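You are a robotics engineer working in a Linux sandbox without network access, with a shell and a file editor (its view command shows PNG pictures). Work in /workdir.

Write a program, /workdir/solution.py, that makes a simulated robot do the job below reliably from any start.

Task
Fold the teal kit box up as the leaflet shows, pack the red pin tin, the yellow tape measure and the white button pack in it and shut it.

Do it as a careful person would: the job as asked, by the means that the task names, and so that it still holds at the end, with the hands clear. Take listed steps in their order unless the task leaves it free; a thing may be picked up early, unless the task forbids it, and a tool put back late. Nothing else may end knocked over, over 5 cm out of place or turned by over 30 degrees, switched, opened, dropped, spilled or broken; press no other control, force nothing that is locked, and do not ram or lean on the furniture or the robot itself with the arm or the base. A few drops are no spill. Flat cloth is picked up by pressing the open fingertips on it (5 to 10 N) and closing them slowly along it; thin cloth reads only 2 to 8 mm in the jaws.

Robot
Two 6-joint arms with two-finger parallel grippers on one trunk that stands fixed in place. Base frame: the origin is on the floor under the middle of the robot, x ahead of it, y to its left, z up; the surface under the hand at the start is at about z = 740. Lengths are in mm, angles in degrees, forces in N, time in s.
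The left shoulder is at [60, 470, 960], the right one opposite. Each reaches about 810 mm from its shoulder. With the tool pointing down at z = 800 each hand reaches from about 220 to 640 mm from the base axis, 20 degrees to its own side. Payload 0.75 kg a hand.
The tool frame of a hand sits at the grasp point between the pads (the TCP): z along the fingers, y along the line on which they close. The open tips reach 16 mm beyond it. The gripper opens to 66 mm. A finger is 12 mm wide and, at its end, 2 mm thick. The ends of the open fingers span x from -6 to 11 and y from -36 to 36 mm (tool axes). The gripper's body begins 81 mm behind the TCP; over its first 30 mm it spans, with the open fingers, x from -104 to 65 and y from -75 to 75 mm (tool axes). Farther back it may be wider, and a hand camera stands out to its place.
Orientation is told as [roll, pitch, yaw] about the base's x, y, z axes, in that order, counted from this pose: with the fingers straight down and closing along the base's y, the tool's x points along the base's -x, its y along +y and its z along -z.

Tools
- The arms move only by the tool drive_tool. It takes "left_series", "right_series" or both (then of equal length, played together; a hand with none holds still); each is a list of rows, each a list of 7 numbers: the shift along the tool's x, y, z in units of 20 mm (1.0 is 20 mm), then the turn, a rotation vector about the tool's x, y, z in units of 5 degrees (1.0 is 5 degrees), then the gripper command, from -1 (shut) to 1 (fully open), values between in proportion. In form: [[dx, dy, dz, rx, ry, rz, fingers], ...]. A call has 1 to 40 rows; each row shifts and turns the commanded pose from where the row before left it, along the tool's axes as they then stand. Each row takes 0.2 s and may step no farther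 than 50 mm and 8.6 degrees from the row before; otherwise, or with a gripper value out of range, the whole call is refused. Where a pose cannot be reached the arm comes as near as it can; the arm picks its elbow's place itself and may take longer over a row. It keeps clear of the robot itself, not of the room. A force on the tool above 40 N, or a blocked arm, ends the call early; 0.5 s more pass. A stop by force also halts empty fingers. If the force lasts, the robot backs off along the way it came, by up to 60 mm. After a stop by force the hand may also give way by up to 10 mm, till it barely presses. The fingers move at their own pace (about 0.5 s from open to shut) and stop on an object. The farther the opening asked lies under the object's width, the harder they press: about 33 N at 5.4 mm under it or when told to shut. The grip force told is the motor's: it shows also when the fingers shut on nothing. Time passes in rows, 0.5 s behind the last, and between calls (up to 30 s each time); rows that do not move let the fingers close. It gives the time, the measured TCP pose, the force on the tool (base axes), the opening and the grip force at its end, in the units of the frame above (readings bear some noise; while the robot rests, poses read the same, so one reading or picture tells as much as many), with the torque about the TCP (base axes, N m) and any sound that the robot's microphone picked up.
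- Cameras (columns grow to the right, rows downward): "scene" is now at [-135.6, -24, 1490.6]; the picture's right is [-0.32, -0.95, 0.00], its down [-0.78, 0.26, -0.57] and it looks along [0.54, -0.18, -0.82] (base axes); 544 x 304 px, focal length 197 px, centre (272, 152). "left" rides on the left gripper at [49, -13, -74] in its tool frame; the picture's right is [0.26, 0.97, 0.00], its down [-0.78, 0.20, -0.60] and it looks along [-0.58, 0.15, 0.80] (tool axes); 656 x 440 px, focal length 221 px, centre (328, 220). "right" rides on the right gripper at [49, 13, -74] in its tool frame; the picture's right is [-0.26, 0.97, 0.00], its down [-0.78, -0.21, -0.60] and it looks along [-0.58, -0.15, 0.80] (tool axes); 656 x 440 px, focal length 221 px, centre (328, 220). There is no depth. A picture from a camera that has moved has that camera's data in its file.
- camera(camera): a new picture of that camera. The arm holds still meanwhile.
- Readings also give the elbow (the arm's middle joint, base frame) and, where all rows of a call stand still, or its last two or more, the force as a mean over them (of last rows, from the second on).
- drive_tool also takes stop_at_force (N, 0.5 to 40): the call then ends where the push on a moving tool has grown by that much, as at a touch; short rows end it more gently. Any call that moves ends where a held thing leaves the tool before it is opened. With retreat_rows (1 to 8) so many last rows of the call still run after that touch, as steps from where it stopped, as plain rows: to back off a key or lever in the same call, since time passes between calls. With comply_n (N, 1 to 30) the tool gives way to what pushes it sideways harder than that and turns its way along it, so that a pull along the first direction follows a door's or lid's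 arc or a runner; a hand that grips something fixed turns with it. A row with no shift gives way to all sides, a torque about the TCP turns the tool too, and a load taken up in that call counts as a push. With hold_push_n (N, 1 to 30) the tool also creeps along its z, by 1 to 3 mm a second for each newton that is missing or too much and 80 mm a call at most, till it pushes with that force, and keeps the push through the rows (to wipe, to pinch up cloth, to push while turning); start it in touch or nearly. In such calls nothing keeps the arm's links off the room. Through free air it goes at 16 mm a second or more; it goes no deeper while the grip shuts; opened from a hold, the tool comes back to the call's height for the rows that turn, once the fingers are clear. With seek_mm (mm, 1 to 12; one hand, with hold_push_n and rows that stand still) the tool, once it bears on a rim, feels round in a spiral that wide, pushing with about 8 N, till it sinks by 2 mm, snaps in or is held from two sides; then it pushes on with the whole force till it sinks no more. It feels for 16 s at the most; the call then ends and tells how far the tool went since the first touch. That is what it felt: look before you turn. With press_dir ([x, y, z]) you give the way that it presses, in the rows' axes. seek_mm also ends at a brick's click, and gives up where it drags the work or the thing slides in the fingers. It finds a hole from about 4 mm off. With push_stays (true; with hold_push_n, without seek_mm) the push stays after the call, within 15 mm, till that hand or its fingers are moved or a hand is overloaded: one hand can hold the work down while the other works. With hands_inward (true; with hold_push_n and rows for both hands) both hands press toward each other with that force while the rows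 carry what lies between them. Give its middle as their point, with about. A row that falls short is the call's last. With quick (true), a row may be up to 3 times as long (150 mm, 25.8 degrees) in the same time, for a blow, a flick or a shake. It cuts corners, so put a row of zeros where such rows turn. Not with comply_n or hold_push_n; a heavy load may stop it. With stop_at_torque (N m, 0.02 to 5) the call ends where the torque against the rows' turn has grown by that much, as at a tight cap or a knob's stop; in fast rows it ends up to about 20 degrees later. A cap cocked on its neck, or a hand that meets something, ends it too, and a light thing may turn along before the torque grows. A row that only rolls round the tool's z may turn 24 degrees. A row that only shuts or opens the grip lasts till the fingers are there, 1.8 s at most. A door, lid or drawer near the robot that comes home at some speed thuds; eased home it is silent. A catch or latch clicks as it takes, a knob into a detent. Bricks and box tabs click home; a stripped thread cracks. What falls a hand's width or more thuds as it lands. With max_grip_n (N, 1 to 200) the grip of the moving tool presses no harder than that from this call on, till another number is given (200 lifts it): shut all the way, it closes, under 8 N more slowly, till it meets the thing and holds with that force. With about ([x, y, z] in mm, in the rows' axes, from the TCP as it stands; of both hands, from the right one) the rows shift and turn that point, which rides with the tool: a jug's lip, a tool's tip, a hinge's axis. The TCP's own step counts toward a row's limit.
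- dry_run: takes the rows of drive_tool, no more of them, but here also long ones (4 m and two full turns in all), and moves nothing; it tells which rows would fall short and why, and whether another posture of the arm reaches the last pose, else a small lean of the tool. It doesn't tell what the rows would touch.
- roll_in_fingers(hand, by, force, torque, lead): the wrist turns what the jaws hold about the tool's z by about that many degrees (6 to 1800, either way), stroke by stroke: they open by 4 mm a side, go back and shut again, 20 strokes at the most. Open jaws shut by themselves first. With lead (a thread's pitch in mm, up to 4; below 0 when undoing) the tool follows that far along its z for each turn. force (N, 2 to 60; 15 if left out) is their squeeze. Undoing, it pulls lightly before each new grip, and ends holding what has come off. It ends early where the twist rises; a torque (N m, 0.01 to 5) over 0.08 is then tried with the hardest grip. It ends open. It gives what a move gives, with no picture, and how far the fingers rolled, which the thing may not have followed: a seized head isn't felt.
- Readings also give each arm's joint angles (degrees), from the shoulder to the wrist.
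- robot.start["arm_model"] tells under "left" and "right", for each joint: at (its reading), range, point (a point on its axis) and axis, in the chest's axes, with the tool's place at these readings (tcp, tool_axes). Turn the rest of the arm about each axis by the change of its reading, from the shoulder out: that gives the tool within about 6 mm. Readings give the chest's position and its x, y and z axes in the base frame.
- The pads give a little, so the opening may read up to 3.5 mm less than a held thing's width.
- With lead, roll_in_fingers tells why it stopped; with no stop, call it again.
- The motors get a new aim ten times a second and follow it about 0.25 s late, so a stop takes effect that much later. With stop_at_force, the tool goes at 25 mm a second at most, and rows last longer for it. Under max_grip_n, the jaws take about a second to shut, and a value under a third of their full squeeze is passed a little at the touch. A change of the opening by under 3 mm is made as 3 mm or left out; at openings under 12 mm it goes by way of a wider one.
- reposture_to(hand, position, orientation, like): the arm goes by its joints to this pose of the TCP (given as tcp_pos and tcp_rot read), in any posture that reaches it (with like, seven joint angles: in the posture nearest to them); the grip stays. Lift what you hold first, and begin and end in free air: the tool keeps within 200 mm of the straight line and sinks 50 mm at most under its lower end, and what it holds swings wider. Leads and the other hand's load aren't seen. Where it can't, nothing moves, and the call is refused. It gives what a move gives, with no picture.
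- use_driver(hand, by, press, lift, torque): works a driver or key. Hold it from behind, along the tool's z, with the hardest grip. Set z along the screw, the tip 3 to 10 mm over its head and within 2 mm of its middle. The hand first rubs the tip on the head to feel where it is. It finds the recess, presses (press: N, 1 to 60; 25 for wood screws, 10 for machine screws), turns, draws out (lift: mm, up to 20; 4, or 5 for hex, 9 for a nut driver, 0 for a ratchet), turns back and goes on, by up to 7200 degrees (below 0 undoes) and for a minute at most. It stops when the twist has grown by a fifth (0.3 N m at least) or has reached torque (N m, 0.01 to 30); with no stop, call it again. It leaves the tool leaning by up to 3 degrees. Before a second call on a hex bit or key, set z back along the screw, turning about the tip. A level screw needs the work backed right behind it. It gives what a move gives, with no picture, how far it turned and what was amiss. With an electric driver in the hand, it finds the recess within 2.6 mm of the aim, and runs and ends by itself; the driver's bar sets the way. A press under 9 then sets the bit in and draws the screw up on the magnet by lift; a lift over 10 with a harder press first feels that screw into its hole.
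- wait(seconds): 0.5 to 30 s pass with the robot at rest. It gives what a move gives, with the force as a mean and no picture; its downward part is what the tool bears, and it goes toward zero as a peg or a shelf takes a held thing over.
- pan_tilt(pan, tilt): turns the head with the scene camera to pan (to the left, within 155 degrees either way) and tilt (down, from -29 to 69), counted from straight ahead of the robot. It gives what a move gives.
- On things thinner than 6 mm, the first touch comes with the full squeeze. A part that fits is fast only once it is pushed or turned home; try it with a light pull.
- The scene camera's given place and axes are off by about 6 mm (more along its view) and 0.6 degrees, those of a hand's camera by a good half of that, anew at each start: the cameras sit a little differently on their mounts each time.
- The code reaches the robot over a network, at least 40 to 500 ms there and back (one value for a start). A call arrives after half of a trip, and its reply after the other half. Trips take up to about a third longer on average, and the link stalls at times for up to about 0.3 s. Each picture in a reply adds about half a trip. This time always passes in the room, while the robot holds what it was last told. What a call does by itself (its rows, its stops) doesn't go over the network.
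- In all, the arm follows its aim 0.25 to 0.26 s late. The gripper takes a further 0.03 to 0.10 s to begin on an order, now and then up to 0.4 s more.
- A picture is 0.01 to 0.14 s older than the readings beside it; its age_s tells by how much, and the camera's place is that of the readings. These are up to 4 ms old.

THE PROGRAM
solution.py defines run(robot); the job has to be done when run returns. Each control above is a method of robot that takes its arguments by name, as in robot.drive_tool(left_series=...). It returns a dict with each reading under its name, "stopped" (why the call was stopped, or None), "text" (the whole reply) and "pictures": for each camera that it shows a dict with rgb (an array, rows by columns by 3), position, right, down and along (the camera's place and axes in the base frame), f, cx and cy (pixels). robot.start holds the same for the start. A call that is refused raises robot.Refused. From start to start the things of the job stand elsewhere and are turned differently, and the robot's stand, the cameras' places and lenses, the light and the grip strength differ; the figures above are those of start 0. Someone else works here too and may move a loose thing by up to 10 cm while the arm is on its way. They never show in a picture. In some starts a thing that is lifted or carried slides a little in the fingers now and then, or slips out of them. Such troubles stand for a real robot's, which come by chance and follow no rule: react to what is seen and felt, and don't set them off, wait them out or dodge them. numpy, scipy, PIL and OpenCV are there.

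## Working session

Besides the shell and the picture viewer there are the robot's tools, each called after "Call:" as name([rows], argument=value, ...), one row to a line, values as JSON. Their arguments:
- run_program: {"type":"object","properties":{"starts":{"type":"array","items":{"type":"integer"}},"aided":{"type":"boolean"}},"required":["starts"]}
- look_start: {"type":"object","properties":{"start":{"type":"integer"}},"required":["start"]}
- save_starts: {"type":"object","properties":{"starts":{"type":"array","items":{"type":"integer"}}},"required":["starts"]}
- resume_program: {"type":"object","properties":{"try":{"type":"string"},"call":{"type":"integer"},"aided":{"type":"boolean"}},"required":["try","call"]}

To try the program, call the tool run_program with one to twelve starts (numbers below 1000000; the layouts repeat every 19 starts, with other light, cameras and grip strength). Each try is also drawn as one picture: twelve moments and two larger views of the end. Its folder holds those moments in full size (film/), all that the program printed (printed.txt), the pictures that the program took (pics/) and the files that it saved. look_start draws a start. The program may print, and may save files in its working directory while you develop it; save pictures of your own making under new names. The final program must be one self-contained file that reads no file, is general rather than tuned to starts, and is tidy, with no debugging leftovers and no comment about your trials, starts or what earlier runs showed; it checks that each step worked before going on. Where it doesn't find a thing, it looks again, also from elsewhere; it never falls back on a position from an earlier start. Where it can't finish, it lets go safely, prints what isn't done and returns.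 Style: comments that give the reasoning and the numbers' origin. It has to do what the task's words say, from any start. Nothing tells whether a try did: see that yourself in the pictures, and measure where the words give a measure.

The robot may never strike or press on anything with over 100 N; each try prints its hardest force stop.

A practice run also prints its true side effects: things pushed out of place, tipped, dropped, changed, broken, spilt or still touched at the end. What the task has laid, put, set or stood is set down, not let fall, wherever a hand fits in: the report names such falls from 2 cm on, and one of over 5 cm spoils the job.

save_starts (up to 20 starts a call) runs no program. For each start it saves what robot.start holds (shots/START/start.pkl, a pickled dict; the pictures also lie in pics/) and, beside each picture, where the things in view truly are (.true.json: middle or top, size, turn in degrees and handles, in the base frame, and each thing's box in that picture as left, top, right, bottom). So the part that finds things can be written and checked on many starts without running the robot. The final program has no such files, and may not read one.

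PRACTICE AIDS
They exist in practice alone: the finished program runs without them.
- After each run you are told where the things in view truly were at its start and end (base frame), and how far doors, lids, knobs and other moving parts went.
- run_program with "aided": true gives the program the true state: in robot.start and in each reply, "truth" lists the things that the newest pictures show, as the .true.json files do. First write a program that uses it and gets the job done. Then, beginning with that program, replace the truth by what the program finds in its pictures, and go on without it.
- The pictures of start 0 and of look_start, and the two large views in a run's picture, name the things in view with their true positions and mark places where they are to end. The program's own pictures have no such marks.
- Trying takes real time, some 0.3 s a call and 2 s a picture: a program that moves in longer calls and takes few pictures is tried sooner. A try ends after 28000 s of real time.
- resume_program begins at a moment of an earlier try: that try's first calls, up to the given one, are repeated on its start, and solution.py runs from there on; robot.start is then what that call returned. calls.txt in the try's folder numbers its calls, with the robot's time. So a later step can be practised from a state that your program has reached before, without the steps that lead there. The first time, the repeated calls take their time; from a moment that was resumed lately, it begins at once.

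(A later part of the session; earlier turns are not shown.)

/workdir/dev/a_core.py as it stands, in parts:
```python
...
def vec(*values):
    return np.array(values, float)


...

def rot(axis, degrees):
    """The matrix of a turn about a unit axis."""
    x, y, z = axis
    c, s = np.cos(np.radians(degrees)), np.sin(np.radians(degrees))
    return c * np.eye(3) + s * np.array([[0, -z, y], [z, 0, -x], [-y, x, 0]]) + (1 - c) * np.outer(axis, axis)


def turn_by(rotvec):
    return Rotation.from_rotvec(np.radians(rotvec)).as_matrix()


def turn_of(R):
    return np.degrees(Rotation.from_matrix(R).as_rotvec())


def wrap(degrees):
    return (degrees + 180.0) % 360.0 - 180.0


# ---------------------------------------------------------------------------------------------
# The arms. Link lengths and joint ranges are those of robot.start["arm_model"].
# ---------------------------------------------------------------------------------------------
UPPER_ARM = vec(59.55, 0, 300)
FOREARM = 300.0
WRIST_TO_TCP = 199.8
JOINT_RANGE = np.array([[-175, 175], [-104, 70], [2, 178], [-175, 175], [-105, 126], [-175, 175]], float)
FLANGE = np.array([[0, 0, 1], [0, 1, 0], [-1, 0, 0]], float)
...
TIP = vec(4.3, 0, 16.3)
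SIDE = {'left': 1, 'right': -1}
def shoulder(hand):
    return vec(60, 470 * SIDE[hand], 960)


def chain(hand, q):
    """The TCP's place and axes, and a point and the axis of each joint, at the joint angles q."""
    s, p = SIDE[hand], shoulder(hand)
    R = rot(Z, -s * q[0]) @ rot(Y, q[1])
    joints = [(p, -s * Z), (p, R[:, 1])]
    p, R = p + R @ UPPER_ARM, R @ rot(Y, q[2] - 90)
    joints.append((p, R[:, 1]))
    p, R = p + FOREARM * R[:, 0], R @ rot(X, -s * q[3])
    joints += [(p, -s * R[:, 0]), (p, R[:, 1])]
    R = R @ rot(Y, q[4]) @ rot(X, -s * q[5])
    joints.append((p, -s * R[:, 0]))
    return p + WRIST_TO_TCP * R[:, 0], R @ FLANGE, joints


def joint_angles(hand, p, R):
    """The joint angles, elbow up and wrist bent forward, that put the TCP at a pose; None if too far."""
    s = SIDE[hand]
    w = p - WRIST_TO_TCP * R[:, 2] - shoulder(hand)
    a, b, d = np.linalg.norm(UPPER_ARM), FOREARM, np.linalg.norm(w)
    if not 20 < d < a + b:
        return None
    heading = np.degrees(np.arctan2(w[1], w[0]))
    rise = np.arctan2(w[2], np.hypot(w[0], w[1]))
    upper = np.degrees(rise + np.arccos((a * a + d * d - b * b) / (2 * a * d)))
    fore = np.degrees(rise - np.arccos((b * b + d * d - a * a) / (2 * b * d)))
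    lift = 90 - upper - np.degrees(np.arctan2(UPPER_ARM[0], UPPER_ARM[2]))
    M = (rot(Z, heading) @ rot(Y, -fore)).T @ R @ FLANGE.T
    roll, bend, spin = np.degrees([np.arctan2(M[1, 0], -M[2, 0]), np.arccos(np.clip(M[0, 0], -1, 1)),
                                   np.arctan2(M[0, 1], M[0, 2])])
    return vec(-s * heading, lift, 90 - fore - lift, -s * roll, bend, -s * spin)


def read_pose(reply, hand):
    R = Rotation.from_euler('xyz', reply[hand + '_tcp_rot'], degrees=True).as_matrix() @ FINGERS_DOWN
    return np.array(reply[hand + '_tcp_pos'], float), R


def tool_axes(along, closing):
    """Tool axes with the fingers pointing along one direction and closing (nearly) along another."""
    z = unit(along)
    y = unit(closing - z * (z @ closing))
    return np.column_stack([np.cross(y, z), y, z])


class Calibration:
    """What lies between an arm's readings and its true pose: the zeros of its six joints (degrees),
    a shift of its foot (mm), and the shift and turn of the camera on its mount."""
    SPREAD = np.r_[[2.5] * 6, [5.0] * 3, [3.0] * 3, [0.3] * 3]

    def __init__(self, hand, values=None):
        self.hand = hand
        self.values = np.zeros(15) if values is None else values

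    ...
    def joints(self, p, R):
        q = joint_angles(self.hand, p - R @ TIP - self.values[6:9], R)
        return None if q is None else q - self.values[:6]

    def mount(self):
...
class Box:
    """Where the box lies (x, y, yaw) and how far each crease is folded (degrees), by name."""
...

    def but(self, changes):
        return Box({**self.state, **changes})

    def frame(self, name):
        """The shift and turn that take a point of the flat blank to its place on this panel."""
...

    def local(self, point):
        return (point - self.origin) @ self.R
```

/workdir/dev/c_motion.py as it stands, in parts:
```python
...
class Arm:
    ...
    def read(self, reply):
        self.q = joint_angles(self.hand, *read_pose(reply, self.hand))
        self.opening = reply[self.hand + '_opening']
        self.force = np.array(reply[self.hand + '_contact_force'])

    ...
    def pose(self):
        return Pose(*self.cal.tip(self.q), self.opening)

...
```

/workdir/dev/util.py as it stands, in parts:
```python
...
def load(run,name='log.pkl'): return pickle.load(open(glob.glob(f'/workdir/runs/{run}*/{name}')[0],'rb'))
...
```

```bash
cd /workdir/dev; cat r_roll.py; echo ------; cat r_030.py; echo -----; cat devtools.py lib1.py e1.py; cat off.py lg mont.py util.py
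```

```text
class Job(Tray):
    def holder(self, hand, u, v, el=50, spin=0):
        return touching(self.box.at(u, v, CARD), aim(self.box['yaw'] - 90 * SIDE[hand], el, spin), 0, -HOLDING_PRESS * Z)
    def ear(self, name, bend):
        box = self.box; t = np.sign(PANELS[name].outline[0][1]); pusher, holder = HANDS if t > 0 else HANDS[::-1]
        poses = ear_poses(box, name, np.linspace(box[name] - 15, bend, 25)); hold = self.holder(holder, 0, -45 * t)
        log('EAR', name, [round(self.margin(pusher, p, raised(box, [name, PANELS[name].parent]))) for p in poses[::6]], round(self.margin(holder, hold, raised(box))), round(min(hands_gap(p, hold) for p in poses)))
        if DRY: self.box = box.but({name: 75}); return
        self.park(holder)
        self.go(pusher, poses[0].shifted(55 * Z)); self.hold(holder, hold)
        self.body.fly(pusher, poses[0], step=10, within=2); self.body.look(pusher); self.body.look('scene')
        off = np.zeros(3)
        for i in range(0, 24, 4):
            self.body.move(pusher, *[p.shifted(off) for p in poses[i + 1:i + 5]], step=6); miss = poses[i + 4].p - self.arms[pusher].pose.p; off = np.clip(off + 0.6 * miss, -10, 10); st = self.body.robot.state()
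            log('  ', round(box[name] - 15 + (bend + 15 - box[name]) * (i + 4) / 24), 'miss', miss @ box.R, st.get(name), st.get(PANELS[name].parent))
        back = [p.but(p=vec(*p.p[:2], poses[-1].p[2]) + off * Z) for p in ear_poses(box.but({name: 180}), name, np.linspace(bend, 50, 6))]
        self.body.move(pusher, *back, back[-1].shifted(60 * Z), step=10)
        self.let_go(holder); self.observe(pusher, holder)
    def best_front(self, box):
        poses = front_poses(box, 0, 0, (0, 2, 3, 4, 5, 6)); hold = self.holder('left', 0, 45)
        log([round(self.margin('right', p, raised(box, ['front', 'top', 'inner']))) for p in poses], round(self.margin('left', hold, raised(box))), [round(hands_gap(p, hold)) for p in poses])
        return 1, 0, hold
    def servo(self, hand, poses, offset, gain=0.7, limit=(12, 22, 10), tag='', **options):
        for pose in poses:
            self.body.move(hand, pose.shifted(self.box.R @ offset), step=5, **options)
            miss = (pose.p - self.arms[hand].pose.p) @ self.box.R
            p = self.arms[hand].pose; V = self.box.R[:, 1]; st = self.body.robot.state()
            log(self.body.robot.n, tag, 'L', self.box.local(p.finger(-V - Z))[1:], 'U', self.box.local(p.finger(V + Z))[1:], 'miss', miss, 'off', offset, 'F', self.arms[hand].force @ self.box.R, 'g', self.body.reply[hand + '_gripper_force'], '|',
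                *[f'{k[:1] if " " not in k else "e"}={st.get(k)}' for k in ('y', 'front', 'top', 'inner', 'far', 'near', 'far front ear', 'near front ear')])
            if miss[2] < -16: break
            offset = np.clip(offset + gain * miss, -np.array(limit), limit)
        return offset
    def two_tips(self, L, U, push):
        box = self.box; d = vec(*U) - L
        R = aim(box['yaw'] + 90, 90 - np.degrees(np.arctan2(d[1], d[0])), -90)
        return Pose(box.at(0, *(vec(*U) + L) / 2), R, np.linalg.norm(d), box.R @ vec(0, *push))
    def roll(self):
        body, box = self.body, self.box
        edge = box.local(box.at(0, INNER_END, 0, 'inner'))[1:]; U0 = vec(edge[0] + 1, max(edge[1] - 7, 10))
        keys = [(U0 - (20, 6), U0 - (12, -1), (0, 0)), (U0 - (8, 7), U0, (2, 0)), ((-182, 22), (-162, 41), (2, 1)), ((-160, 40), (-130, 67), (2, 1)), ((-127, 49), (-91, 81), (3, -1)), ((-108, 48), (-72, 81), (3, -3)),
                ((-97, 45), (-61, 78), (3, -5)), ((-91, 42), (-53, 73), (2, -7)), ((-89, 42), (-49, 67), (2, -8)), ((-88.5, 42), (-47.5, 61), (2, -9)), ((-88, 42), (-47, 54), (3, -9)), ((-86.5, 41), (-47, 47), (4, -9)), ((-84, 40), (-48, 41), (5, -9)),
                ((-81, 34), (-53, 34), (6, -10)), ((-79, 27), (-60, 27), (7, -10)), ((-78, 22), (-66, 22), (7, -10))]
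        poses = [self.two_tips(*k) for k in keys]; hold = self.holder('left', 0, 45)
        log([round(self.margin('right', p, raised(box, ['front', 'top', 'inner']))) for p in poses], [round(hands_gap(p, hold)) for p in poses])
        if DRY: return
        self.go('right', poses[0].shifted(30 * Z)); self.hold('left', hold); body.fly('right', poses[0], step=10, within=2)
        self.observe('right'); body.heard = ''
        off = self.servo('right', poses[1:], np.zeros(3), gain=0.8, max_grip_n=25)
        off = self.servo('right', [poses[-1].but(opening=0)] * 2, off, tag='pinch', max_grip_n=200)
        save(self, 'pinched')
        loose = self.arms['right'].pose.but(opening=30)
        body.move('right', loose, loose, step=8); say(body, 'right', 'loose', box)
        body.move('right', loose.shifted(70 * Z), step=8)
        self.let_go('left'); self.observe('right', 'left')
DRY = False
def run(robot):
    job = job_from(robot, '026', 'top')
    job.stroke('far', 165, 0, 30); job.park('left')
    job.slide(job.box.but(dict(x=360, y=70, yaw=0))); job.observe(); save(job, 'placed')
    for name in EARS:
        job.ear(name, 143)
        if job.box[name] < 50: return
    save(job, 'ears')
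    job.roll(); save(job, 'front')
------
DRY = False
class Job(Tray):
    def holder(self, hand, u, v, el=50, spin=0):
        return touching(self.box.at(u, v, CARD), aim(self.box['yaw'] - 90 * SIDE[hand], el, spin), 0, -HOLDING_PRESS * Z)
    def tell(self, hand, tag, miss=None):
        p = self.arms[hand].pose; st = self.body.robot.state()
        log(self.body.robot.n, hand[0], tag, 'tip', self.box.local(p.p), 'o', round(p.opening), 'miss', miss, 'F', self.arms[hand].force @ self.box.R, '|',
            *[f'{k[:2] if " " not in k else "e"}={st.get(k)}' for k in self.show])
    show = ('y', 'z', 'front', 'top', 'inner', 'far', 'near', 'far front ear', 'near front ear')
    def servo(self, hand, poses, offset, gain=0.7, limit=(12, 22, 10), tag='', step=5, **options):
        for pose in poses:
            if DRY: log(tag, round(self.margin(hand, pose, raised(self.box, ['front', 'top', 'inner', 'back', 'lid', 'tuck', 'far wing', 'near wing']))), round(hands_gap(pose, self.arms[HANDS[hand == 'left']].goal))); self.arms[hand].goal = pose; continue
            self.body.move(hand, pose.shifted(self.box.R @ offset), step=step, **options)
            miss = (pose.p - self.arms[hand].pose.p) @ self.box.R; self.tell(hand, tag, miss)
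            if miss[2] < -16 and tag == 'roll': break
            offset = np.clip(offset + gain * miss, -np.array(limit), limit)
        return offset
    def two_tips(self, u, L, U, push):
        box = self.box; d = vec(*U) - L
        R = aim(box['yaw'] + 90, 90 - np.degrees(np.arctan2(d[1], d[0])), -90)
        return Pose(box.at(u, *(vec(*U) + L) / 2), R, np.linalg.norm(d), box.R @ vec(0, *push))
    def on_ridge(self, u, push, z=56.0):
        R = aim(self.box['yaw'] + 90, 33, -90); down = R[:, 1] * -np.sign(R[2, 1])
        return Pose(self.box.at(u, -71, z) + 16 * R[:, 2] - 9 * down, R, 0, self.box.R @ vec(0, *push))
    def fly(self, hand, *poses, **kw):
        if DRY: return self.servo(hand, poses, np.zeros(3), tag='fly')
        return self.body.fly(hand, *poses, **kw)
    def roll(self):
        body, box, V, u = self.body, self.box, self.box.R[:, 1], 51
        edge = box.local(box.at(0, INNER_END - 3, 0, 'inner'))[1:]; U0 = vec(edge[0] + 1, max(edge[1] - 7, 10))
        keys = [(U0 - (20, 6), U0 - (12, -1), (0, 0)), (U0 - (8, 7), U0, (2, 0)), ((-182, 22), (-162, 41), (2, 1)), ((-160, 40), (-130, 67), (2, 1)), ((-127, 49), (-91, 81), (3, -1)), ((-108, 48), (-72, 81), (3, -3)),
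                ((-97, 45), (-61, 78), (3, -5)), ((-91, 42), (-54, 73), (2, -7)), ((-89, 41), (-52, 67), (2, -9)), ((-88, 38), (-51, 60), (2, -11)), ((-86, 34), (-50, 51), (2, -11)), ((-83, 29), (-50, 42), (3, -9)), ((-80, 26), (-52, 35), (4, -6)), ((-79, 25), (-54, 33), (4, -4))]
        poses = [self.two_tips(u, *k) for k in keys]; hold = self.holder('left', 0, 45)
        if not DRY: self.go('right', poses[0].shifted(30 * Z)); self.hold('left', hold); body.fly('right', poses[0], step=10, within=2)
        else: self.arms['left'].goal = hold
        body.heard = ''
        off = self.servo('right', poses[1:], np.zeros(3), gain=0.7, tag='roll', max_grip_n=25)
        if not DRY:
            st = body.robot.state(); self.box = box = box.but({k: st[k] for k in ('x', 'y', 'yaw')})
        stop = lambda v, up, push: touching(box.at(-36, v + 7.0, CARD + up), aim(box['yaw'] - 90, 48), 0, box.R @ vec(0, *push))
        self.servo('left', [hold.but(push=0 * Z).shifted(10 * Z)], np.zeros(3), tag='up')
        self.fly('left', stop(-30, 8, (0, 0)), step=12, within=2)
        offl = self.servo('left', [stop(-47, 4, (-3, 0)), stop(-48, 0, (-3, -15))], np.zeros(3), limit=(5, 5, 0), tag='stop')
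        now = poses[-1] if DRY else self.arms['right'].pose
        wide = now.but(opening=46).shifted(-4 * V)
        self.servo('right', [wide, wide.shifted(42 * Z - 10 * V)], np.zeros(3), gain=0, tag='release', step=8)
        self.fly('right', self.on_ridge(45, (0, 0)).shifted(25 * Z), self.on_ridge(45, (0, 0)).shifted(8 * Z), step=20, within=2)
        if not DRY: body.look('right')
        off = self.servo('right', [self.on_ridge(45, (0, -f)) for f in (8, 18, 27)], np.zeros(3), limit=(8, 8, 0), tag='press', max_grip_n=200)
        for v, f in ((-52, 6), (-58, 8), (-64, 9), (-68.4, 10), (-68.4, 14), (-68.4, 18)):
            if 'click' in body.heard: break
            offl = self.servo('left', [stop(v, 4, (-f, -2))], offl, limit=(8, 12, 5), tag='close')
            if f >= 9: off = self.servo('right', [self.on_ridge(45, (f - 8, -27))], off, limit=(8, 8, 0), tag='back')
        if 'click' not in body.heard and not DRY:
            body.look('left')
            for f in (31, 35):
                off = self.servo('right', [self.on_ridge(45, (6, -f))], off, limit=(8, 8, 0), tag='harder')
                if 'click' in body.heard: break
        self.servo('left', [stop(-58, 10, (0, 0))], np.zeros(3), tag='off')
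        self.servo('right', [self.on_ridge(45, (0, -10))], np.zeros(3), tag='ease')
        self.fly('left', stop(-30, 90, (0, 0)))
        if not DRY: self.observe('left')
    def lift_lid(self, most=63):
        box, body = self.box, self.body; self.show = ('y', 'z', 'back', 'lid', 'tuck', 'far wing', 'near wing', 'far back ear', 'near back ear', 'top', 'inner')
        def grip(a, opening, f=0):
            bent = box.but(dict(back=a)); turn = rot(box.R @ PANELS['back'].axis, a)
            return Pose(bent.at(0, TUCK_END - 18, CARD / 2, 'tuck'), turn @ aim(box['yaw'], 90), opening, turn @ Z * f)
        if not DRY: self.go('left', grip(0, 26).shifted(35 * Z), within=2)
        self.fly('left', grip(0, 26), step=10)
        self.servo('left', [grip(0, 0), grip(0, 0)], np.zeros(3), gain=0, tag='grip', max_grip_n=20)
        off = self.servo('left', [grip(a, 0, 2) for a in np.linspace(0, most, 5)[1:]], np.zeros(3), gain=0.5, tag='lift', step=10)
        rest = SET_SHARE * (most - SET_FROM) + 2
        self.servo('left', [grip(a, 0) for a in (most - 18, rest)] + [grip(rest, 30)], np.zeros(3), gain=0, tag='down', step=12)
        self.fly('left', grip(rest, 30).shifted(-45 * grip(rest, 30).R[:, 2]))
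        if DRY: self.box = box.but(dict(back=rest))
        else: self.observe('left')
    def shut(self):
        box, body, V = self.box, self.body, self.box.R[:, 1]
        def push(a, f=2.5):
            lid = max(a - 90, box['lid']); bent = box.but(dict(back=a - lid, lid=lid)); R = aim(box['yaw'] - 90, np.interp(a, [45, 170], [30, 60]))
            n = bent.frame('lid')[1][:, 2]
            return Pose(bent.at(0, 250, 0, 'lid') - R[:, 0] * np.clip(8 * (n @ R[:, 0]), -1, 1) * 4.7, R, 0, n * f)
        a0 = box['back'] + box['lid']; first = push(a0 - 4, 0)
        if not DRY: self.go('left', first.shifted(50 * V), within=3)
        self.fly('left', first, step=10)
        off = self.servo('left', [push(a) for a in np.arange(140, a0, -14)[::-1]], np.zeros(3), gain=0.5, tag='over', step=12)
        ready = Pose(box.at(0, -100, 68), aim(box['yaw'] + 90, 33, -90), 0)
        self.servo('right', [self.on_ridge(45, (0, 0)).shifted(8 * Z)], np.zeros(3), tag='leave'); self.fly('right', ready.shifted(45 * box.R[:, 0]), ready, step=10, within=2)
        off = self.servo('left', [push(a) for a in (150, 157, 161)], off, gain=0.5, tag='near')
        if not DRY: body.look('right')
        self.servo('right', [ready.shifted(V * d).but(push=V * (d > 20) * 2) for d in (18, 28, 36, 38)], np.zeros(3), tag='tuck')
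        off = self.servo('left', [push(a, 4) for a in (165, 169)], off, gain=0.5, tag='in')
        self.servo('right', [ready], np.zeros(3), tag='away')
        off = self.servo('left', [push(175, 5), push(180, 6), push(180, 12), push(180, 20)], off, gain=0.5, limit=(8, 8, 3), tag='home')
        self.servo('left', [push(180, 5), push(180, 0).shifted(5 * Z), push(180, 0).shifted(25 * Z), push(180, 0).shifted(110 * Z)], np.zeros(3), gain=0, tag='off')
        if not DRY: self.observe('left', 'right')
def run(robot):
    job = job_from(robot, '027', 'ears')
    job.roll(); save(job, 'front')
    if job.box['inner'] + job.box['top'] < 170: return
    job.lift_lid(); save(job, 'lifted')
    job.shut(); save(job, 'shut')
-----


# ------------------------------- development only -------------------------------
import pickle, glob, time
np.set_printoptions(suppress=True, precision=1, linewidth=200)
LOG = open('log.txt', 'w')
def log(*a): print(*a, file=LOG, flush=True)
SHORT = {'left side': 'near', 'right side': 'far', 'left front ear': 'near front ear', 'right front ear': 'far front ear', 'left back ear': 'near back ear',
         'right back ear': 'far back ear', 'front wall': 'front', 'wall top': 'top', 'inner wall': 'inner', 'back wall': 'back', 'lid': 'lid', 'left lid wing': 'near wing', 'right lid wing': 'far wing'}
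class Spy:
    def __init__(s, robot, n=0):
        s.robot = robot; s.start = robot.start; s.Refused = robot.Refused; s.n = n; s.truth = robot.start.get('truth'); s.rec = []; s.last = robot.start; s.bad = 0
    def __getattr__(s, name):
        def call(**kw):
            r = getattr(s.robot, name)(**kw); s.n += 1; s.truth = r.get('truth', s.truth)
            if 'left_tcp_pos' in r: s.last = r
            s.rec.append((s.n, name, {k: v for k, v in r.items() if k not in ('pictures', 'text')}))
            extra = [l for l in r['text'].split('\n') if not l.startswith(('t:', 'left_', 'right_', 'chest', 'left joints', 'right joints', 'head', 'taken', 'stops so far'))]
            if extra: log('   !', s.n, str(extra)[:200]); s.bad = s.bad + 1 if 'out of reach' in str(extra) else 0
            if s.bad > 2: raise RuntimeError('out of reach')
            return r
        return call
    def state(s):
        out = {}
        for t in s.truth or []:
            if t['name'] == 'teal kit box': out.update(x=t['centre'][0], y=t['centre'][1], yaw=t['yaw'], z=t['centre'][2], tilt=t['tilt'])
            elif 'now' in t: out[SHORT.get(t['name'][13:], 'tuck' if 'tuck' in t['name'] or 'flap' in t['name'] else t['name'])] = t['now']
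        return out
    def brief(s):
        st = s.state(); ab = lambda k: ''.join(w[0] for w in k.split()).upper() if ' ' in k else k
        return ' '.join(f'{ab(k)}={v:g}' for k, v in sorted(st.items(), key=lambda kv: (kv[0] not in ('x', 'y', 'yaw'), kv[0])) if k in ('x', 'y', 'yaw') or (abs(v) > .5 if k != 'z' else v > 742))
DATA = []
def say(body, hand, tag='', box=None):
    a = body.arms[hand]; DATA.append((hand, a.q, joint_angles(hand, *a.command), a.force, np.array(body.reply[hand + '_wrist_torque']))); pickle.dump(DATA, open('data.pkl', 'wb'))
    a = body.arms[hand]; R = np.eye(3) if box is None else box.R
    log(body.robot.n, hand[0], tag, 'tip', a.pose.p if box is None else box.local(a.pose.p), 'err', (a.pose.p - a.goal.p) @ R, 'F', a.force @ R, 'o', a.opening, 'g', body.reply[hand + '_gripper_force'], '|', body.robot.brief())
import sys, types
def _mod():
    m = types.ModuleType('solmod'); sys.modules['solmod'] = m
    for k, v in list(globals().items()):
        if isinstance(v, type) and v.__module__ in (__name__, 'solmod'): v.__module__ = 'solmod'; setattr(m, k, v)
    for k in ('Folder', 'Tray', 'Packer', 'Lid', 'Job'):
        if not hasattr(m, k): setattr(m, k, Room)
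def checkpoint(name, obj, body):
    _mod(); r, rep = body.robot, body.reply; body.robot = None; body.reply = {k: v for k, v in rep.items() if k != 'pictures'}
    pickle.dump((r.n, obj), open(f'ck_{name}.pkl', 'wb')); body.robot = r; body.reply = rep; log('CHECKPOINT', name, 'call', r.n)
def restore(run, name):
    _mod(); n, obj = pickle.load(open(glob.glob(f'/workdir/runs/{run}*/ck_{name}.pkl')[0], 'rb'))
    for o in (obj if isinstance(obj, tuple) else (obj.body,)):
        if isinstance(o, Body):
            for a in o.arms.values(): a.goal = Pose(**vars(a.goal))
    return n, obj
def truebox(body):
    body.look('scene'); st = body.robot.state(); return Box({k: v for k, v in st.items() if k not in ('z', 'tilt')})
def probe(body, h, st, name, tag):
    a = body.arms[h]; s = body.robot.state(); now = Box({k: v for k, v in s.items() if k not in ('z', 'tilt')}); p = a.pose
    c = now.at(*PANELS[name].crease[:2], CARD); inner, outer = p.finger(-st.outward) - c, p.finger(st.outward) - c
    log(' ', body.robot.n, tag, 'lean', round(np.degrees(np.arcsin(abs(p.R[2, 1])))), 'in', vec(inner @ st.outward, inner[2]), 'o', a.opening, 'th', s.get(name), 'g', body.reply[h + '_gripper_force'], 'F', a.force, 'xy', s['x'], s['y'], s['yaw'])
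def true_observe(self, *hands):
    st = {}
    for h in (*hands, 'scene'):
        self.body.look(h); st.update(self.body.robot.state())
        for t in self.body.robot.truth:
            if t['name'] == 'box leaflet': self.leaflet = Leaflet(vec(*t['centre']) - rot(Z, t['yaw'] + 90) @ X * 96, t['yaw'] + 90)
            if t['name'] == 'notions board': self.board = Board(t['centre'], t['yaw'])
    self.box = self.box.but({k: v for k, v in st.items() if k not in ('z', 'tilt')}); log('   ->', self.body.robot.n, self.body.robot.brief())
Room.observe = true_observe
def job_from(robot, run, name):
    n, obj = restore(run, name)
    if isinstance(obj, tuple):
        job = Job(obj[0]); job.box = obj[1]; job.leaflet = Leaflet((536, 147), -2); job.board = Board((372, -203), -121)
    else:
        job = Job(obj.body); vars(job).update(vars(obj))
    job.body.robot = Spy(robot, n); return job
def save(job, name): checkpoint(name, job, job.body)
def survey(body):
    start = body.robot.start
    views = [View(n, p) if n == 'scene' else View(n, p, body.arms[n].q, body.arms[n].opening) for n, p in start['pictures'].items()]
    _, box = search_blank(sum(card_map(v, v.given) * (1 if v.name == 'scene' else .3) for v in views), np.arange(-60, 61, 3))
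    park = {h: Pose((300, 380 * SIDE[h], 980), aim(0, 90), 66) for h in HANDS}
    body.fly('right', park['right'])
    views = []
    for hand in HANDS:
        s = SIDE[hand]; x = box['x']; y = box['y'] + (60 if s > 0 else -30)
        for dx, dy, z, R in [(-20, 90, 900, aim(-90 * s, 90, 15 * s)), (-20, 20, 850, aim(-80 * s, 60, 90 * s)), (-40, 20, 870, aim(0, 105)), (10, 20, 850, aim(-60 * s, 55, -100 * s)), (-10, 60, 850, aim(-90 * s, 80))]:
            pose = Pose((max(x + dx, 290), y + dy * s, z), R, 66)
            if body.arms[hand].joints(pose, 4) is None: log('skip', hand, dx, dy); continue
            body.fly(hand, pose); say(body, hand); views.append(body.look(hand))
        body.fly(hand, park[hand])
    views.append(body.look('scene'))
    cals, body.scene_error, box, res = calibrate(views, box)
    for h in HANDS: body.arms[h].cal = cals[h]; body.arms[h].goal = body.arms[h].pose; log(cals[h].values)
    log(box['x'], box['y'], box['yaw'], [(len(r), np.median(abs(r)).round(2).item()) for r in res])
    return box
def run(robot):
    body = Body(Spy(robot)); box = survey(body)
    checkpoint('survey', (body, box), body)
    for h, P, R in (('left', (330, 480, 740), aim(0, 90)), ('right', (260, -50, 743), aim(70, 55))):
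        a = body.arms[h]; P = vec(*P); pose = Pose(P + 15 * Z, R, 0)
        body.fly(h, pose.shifted(60 * Z), pose, within=1); say(body, h)
        for z in (8, 4, 2, 1, 0, -1, -2): body.fly(h, pose.but(p=P + z * Z)) if z > 1 else body.move(h, pose.but(p=P + z * Z)); say(body, h)
        if h == 'left':
            pose = pose.but(p=P, push=(0, 0, -15)); body.move(h, pose); say(body, h)
            for d in (3 * Y, 6 * Y, 0 * Y, -3 * Y, -6 * Y, 0 * Y, 4 * X, 8 * X, -4 * X, -8 * X):
                body.move(h, pose.but(push=pose.push + d / 3)); say(body, h, d); log('   dq', (joint_angles(h, *a.command) - a.q - a.lag[:, 0]).round(2).tolist(), a.give(a.q, a.goal.push).round(2).tolist())
        body.move(h, Pose(P + 60 * Z, R, 0)); log(a.lag.T.round(2).tolist())
# offline harness: the built solution's definitions, with a stub robot
import os
os.makedirs('/tmp/off', exist_ok=True); os.chdir('/tmp/off')
exec(open('/workdir/solution.py').read())
class Stub: start = {}; Refused = Exception
#!/bin/bash
d=$(ls -d /workdir/runs/${1:-}* | tail -1); echo $d; sed 's/  */ /g; s/\[ /[/g; s/ \]/]/g' $d/log.txt | cut -c1-${2:-260}; tail -c 1500 $d/printed.txt
import cv2, numpy as np, sys, glob
def mont(ims, out, cols=3, w=656, labels=None):
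    L=[]
    for i,im in enumerate(ims):
        h=int(round(w*440/656)); c=np.zeros((h,w,3),np.uint8); s=min(w/im.shape[1],h/im.shape[0])
        r=cv2.resize(im,None,fx=s,fy=s,interpolation=cv2.INTER_AREA if s<1 else cv2.INTER_CUBIC)[:h,:w]; c[:r.shape[0],:r.shape[1]]=r
        if labels: cv2.putText(c,str(labels[i]),(4,16),0,0.55,(0,0,0),3); cv2.putText(c,str(labels[i]),(4,16),0,0.55,(0,255,255),1)
        L.append(c)
    while len(L)%cols: L.append(np.zeros_like(L[0]))
    cv2.imwrite(out,np.vstack([np.hstack(L[i:i+cols]) for i in range(0,len(L),cols)]))
def bright(im,g=0.6): return (255*(im/255.)**g).astype(np.uint8)
if __name__=='__main__':
    run=sorted(glob.glob(f'/workdir/runs/{sys.argv[1]}*'))[0]
    fs=sorted(glob.glob(run+'/pics/*.png'))[3:]
    sl=eval('np.s_['+sys.argv[2]+']') if len(sys.argv)>2 else np.s_[:]
    fs=fs[sl] if isinstance(sl,slice) else [fs[i] for i in np.atleast_1d(sl)]
    cols=int(sys.argv[3]) if len(sys.argv)>3 else 3; w=int(sys.argv[4]) if len(sys.argv)>4 else 544
    ims=[cv2.imread(f) for f in fs]
    ims=[bright(im if 'scene' in f else cv2.rotate(im,cv2.ROTATE_180),0.75) for im,f in zip(ims,fs)]
    mont(ims,'/workdir/v/m.png',cols,w,[f.split('/')[-1][:-4] for f in fs]); print(len(fs))
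import pickle, glob, sys, time
import numpy as np
exec(open('/workdir/dev/a_core.py').read()); exec(open('/workdir/dev/b_vision.py').read())
from mont import mont, bright
np.set_printoptions(suppress=True,precision=1,linewidth=200)
def load(run,name='log.pkl'): return pickle.load(open(glob.glob(f'/workdir/runs/{run}*/{name}')[0],'rb'))
def mkview(name,pic,r):
    if name=='scene': return View(name,pic)
    return View(name,pic,joint_angles(name,*read_pose(r,name)),r[name+'_opening'])
def draw(view,camera,box,s=1.5,m=None):
    im=cv2.resize(bright(view.rgb[...,::-1].astype('u1'),.75),None,fx=s,fy=s,interpolation=cv2.INTER_CUBIC)
    o=Outline(view,camera,box)
    for a,r in zip(o.at,o.against_room): cv2.circle(im,tuple(np.round((a+.5)*s-.5).astype(int)),1,(0,0,255) if r else (0,255,255),-1)
    return im if view.name=='scene' else cv2.rotate(im,cv2.ROTATE_180)
TP=np.load('/workdir/dev/trueposes.npy')
```

```bash
mkdir -p /workdir/dev/src /workdir/dev/old; cd /workdir/dev; cp a_core.py b_vision.py c_motion.py src/; mv d_*.py r_*.py e[2-6].py t[1-6].py old/ 2>/dev/null
python3 - <<'E'
import re
p='/workdir/dev/src/a_core.py'; s=open(p).read()
a=s.index('def rot(axis'); b=s.index('def turn_by')
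s=s[:a]+'''def rot(axis, degrees):
    """The matrix of a turn about a unit axis; for an array of angles, a stack of them."""
    x, y, z = axis
    angle = np.radians(degrees)[..., None, None]
    cross = np.array([[0, -z, y], [z, 0, -x], [-y, x, 0]])
    return np.eye(3) + np.sin(angle) * cross + (1 - np.cos(angle)) * (cross @ cross)


def sin(degrees):
    return np.sin(np.radians(degrees))


def cos(degrees):
    return np.cos(np.radians(degrees))


def angle_of(y, x):
    return np.degrees(np.arctan2(y, x))


def length(v):
    return np.linalg.norm(v, axis=-1)


'''+s[b:]
s=s.replace('''JOINT_RANGE = np.array([[-175, 175], [-104, 70], [2, 178],''','''# The elbow is kept 9 degrees short of the stretched arm, which it makes at 11.
JOINT_RANGE = np.array([[-175, 175], [-104, 70], [20, 178],''')
a=s.index('def chain('); b=s.index('def read_pose')
s=s[:a]+'''def chain(hand, q):
    """The TCP's place and axes, and a point and the axis of each joint, at the joint angles q."""
    s, p = SIDE[hand], shoulder(hand)
    R = rot(Z, -s * q[..., 0]) @ rot(Y, q[..., 1])
    joints = [(p, -s * Z), (p, R[..., 1])]
    p, R = p + R @ UPPER_ARM, R @ rot(Y, q[..., 2] - 90)
    joints.append((p, R[..., 1]))
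    p, R = p + FOREARM * R[..., 0], R @ rot(X, -s * q[..., 3])
    joints += [(p, -s * R[..., 0]), (p, R[..., 1])]
    R = R @ rot(Y, q[..., 4]) @ rot(X, -s * q[..., 5])
    joints.append((p, -s * R[..., 0]))
    return p + WRIST_TO_TCP * R[..., 0], R @ FLANGE, joints


def joint_angles(hand, p, R):
    """The joint angles, elbow up and wrist bent forward, that put the TCP at a pose. For a pose that
    is too far the arm comes out stretched, which lies beyond the elbow's range."""
    s = SIDE[hand]
    w = p - WRIST_TO_TCP * R[..., 2] - shoulder(hand)
    a, b = length(UPPER_ARM), FOREARM
    d = np.clip(length(w), 20, a + b - 1e-6)
    heading, rise = angle_of(w[..., 1], w[..., 0]), angle_of(w[..., 2], length(w[..., :2]))
    upper = rise + np.degrees(np.arccos((a * a + d * d - b * b) / (2 * a * d)))
    fore = rise - np.degrees(np.arccos((b * b + d * d - a * a) / (2 * b * d)))
    lift = 90 - upper - angle_of(UPPER_ARM[0], UPPER_ARM[2])
    M = rot(Y, fore) @ rot(Z, -heading) @ R @ FLANGE.T
    roll, spin = angle_of(M[..., 1, 0], -M[..., 2, 0]), angle_of(M[..., 0, 1], M[..., 0, 2])
    bend = angle_of(length(M[..., 0, 1:]), M[..., 0, 0])
    return np.stack([-s * heading, lift, 90 - fore - lift, -s * roll, bend, -s * spin], axis=-1)


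'''+s[b:]
a=s.index('def tool_axes'); b=s.index('class Calibration')
s=s[:a]+s[b:]
s=s.replace('''        q = joint_angles(self.hand, p - R @ TIP - self.values[6:9], R)
        return None if q is None else q - self.values[:6]
''','''        return joint_angles(self.hand, p - R @ TIP - self.values[6:9], R) - self.values[:6]
''')
s=s.replace('''    def but(self, changes):
        return Box({**self.state, **changes})
''','''    def but(self, changes=(), **more):
        return Box({**self.state, **dict(changes), **more})

    @property
    def placing(self):
        return vec(self['x'], self['y'], self['yaw'])

    def placed(self, placing):
        return self.but(zip(('x', 'y', 'yaw'), placing))
''')
s=s.replace('''    def local(self, point):''','''    def inward(self, panel):
        """The direction in which a push on a panel's outer face folds it."""
        return self.frame(panel)[1][:, 2]

    def local(self, point):''')
open(p,'w').write(s)
E
grep -n "length" src/b_vision.py; python3 - <<'E'
import json,glob
d=json.load(open(glob.glob('/workdir/shots/16/pics/*scene.true.json')[0]))
print(json.dumps(d)[:3800])
E
tail -5 /workdir/runs/030*/calls.txt | cut -c1-300; grep -h '!' /workdir/runs/02[1-9]*/log.txt | cut -c1-200 | sed 's/[0-9]\+/N/g' | sort | uniq -c | sort -rn | head
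```

```text
74:        length = np.linalg.norm(b - a)
75:        count = max(1, int((length - 4) / spacing))
76:        points += [[*(a + (b - a) * t), CARD / 2] for t in (2 + (np.arange(count) + 0.5) * (length - 4) / count) / length]
77:        outward += [[(b - a)[1] / length, (a - b)[0] / length, 0]] * count
85:    """How far along the ray to each target (as a share of its length) the first panel is met."""
{"time_s": 0.0, "things": [{"name": "teal kit box", "centre": [385.0, 117.0, 741.0], "size": [178.0, 153.0, 3.0], "yaw": -4.0, "tilt": 0, "foot_top_z": [740.0, 743.0], "box": [210, 130, 271, 190]}, {"name": "red pin tin", "centre": [295.0, -157.0, 759.0], "size": [66.0, 44.0, 20.0], "yaw": -118.0, "tilt": 0, "foot_top_z": [749.0, 769.0], "box": [335, 158, 364, 182]}, {"name": "teal kit box inside", "top": [385.0, 119.0, 743.0], "size": [151.0, 116.0], "yaw": -4.0}, {"name": "yellow tape measure", "centre": [372.0, -203.0, 758.0], "size": [50.0, 50.0, 19.0], "yaw": -141.0, "tilt": 0, "foot_top_z": [749.0, 768.0], "box": [352, 131, 370, 149]}, {"name": "white button pack", "centre": [449.0, -249.0, 759.0], "size": [70.0, 46.0, 21.0], "yaw": -125.0, "tilt": 0, "foot_top_z": [749.0, 770.0]}, {"name": "teal kit box left side", "centre": [270.0, 126.0, 741.0], "moves": "turns", "axis": [0.08, 1.0, 0.0], "pivot": [296.0, 124.0, 741.0], "now": 0.0, "shut_open": [90.0, 0.0], "box": [212, 185, 272, 209]}, {"name": "teal kit box left front ear", "centre": [263.0, 24.0, 741.0], "handles": [[271.0, 0.0, 741.0]], "moves": "turns", "axis": [-1.0, 0.08, 0.0], "pivot": [264.0, 53.0, 741.0], "now": -0.0, "shut_open": [90.0, 0.0], "box": [270, 185, 294, 204]}, {"name": "teal kit box left back ear", "centre": [278.0, 227.0, 741.0], "handles": [[290.0, 248.0, 741.0]], "moves": "turns",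 "axis": [1.0, -0.08, 0.0], "pivot": [275.0, 199.0, 741.0], "now": 0.0, "shut_open": [90.0, 0.0], "box": [189, 191, 213, 210]}, {"name": "teal kit box front wall", "centre": [377.0, 15.0, 741.0], "moves": "turns", "axis": [-1.0, 0.08, 0.0], "pivot": [379.0, 41.0, 741.0], "now": -0.0, "shut_open": [90.0, 0.0], "box": [268, 120, 291, 186]}, {"name": "notions board", "centre": [372.0, -203.0, 744.0], "size": [100.0, 270.0, 9.0], "yaw": -121.0, "tilt": 0, "foot_top_z": [740.0, 749.0], "box": [325, 93, 383, 194]}, {"name": "teal kit box inner wall", "centre": [373.0, -42.0, 741.0], "handles": [[371.0, -59.0, 741.0]], "moves": "turns", "axis": [-1.0, 0.08, 0.0], "pivot": [375.0, -17.0, 741.0], "now": -0.0, "shut_open": [90.0, 0.0], "box": [287, 121, 312, 183]}, {"name": "teal kit box wall top", "centre": [375.0, -14.0, 741.0], "moves": "turns", "axis": [-1.0, 0.08, 0.0], "pivot": [375.0, -10.0, 741.0], "now": -0.0, "shut_open": [90.0, 0.0], "box": [285, 121, 293, 183]}, {"name": "teal kit box back wall", "centre": [393.0, 219.0, 741.0], "moves": "turns", "axis": [1.0, -0.08, 0.0], "pivot": [391.0, 193.0, 741.0], "now": -0.0, "shut_open": [90.0, 0.0], "box": [190, 162, 211, 191]}, {"name": "teal kit box left lid wing", "centre": [296.0, 327.0, 741.0], "handles": [[282.0, 340.0, 741.0]], "moves": "turns", "axis": [0.08, 1.0, 0.0], "pivot": [316.0, 322.0, 741.0], "now": 0.0, "shut_open": [90.0, 0.0], "box": [137, 190, 188, 210]}, {"name": "teal kit box right side", "centre": [499.0, 108.0, 741.0], "moves": "turns", "axis": [-0.08, -1.0, 0.0], "pivot": [474.0, 110.0, 741.0], "now": 0.0, "shut_open": [90.0, 0.0], "box": [255, 105, 264, 120]}, {"name": "teal kit box lid", "centre": [400.0, 316.0, 741.0], "moves": "turns", "axis": [1.0, -0.08, 0.0], "pivot": [394.0, 244.0, 741.0], "now":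 0.0, "shut_open": [90.0, 0.0], "box": [134, 131, 191, 194]}]}
667 1516.0 s drive_tool
668 1517.8 s drive_tool
669 1519.5 s drive_tool
670 1519.6 s camera
671 1519.8 s camera
      5    ! N ['stopped in row N (left hand): the held thing left the tool; the commanded pose is now the measured one']
      5    ! N ['stopped in row N (left hand): the force on the tool passed its limit at N N (the readings are from after the stop); the commanded pose is now the measured one']
      1    ! N ['stopped in row N (right hand): the held thing left the tool; the commanded pose is now the measured one']
      1    ! N ['stopped in row N (right hand): the force on the tool passed its limit at N N (the readings are from after the stop); the commanded pose is now the measured one']
```

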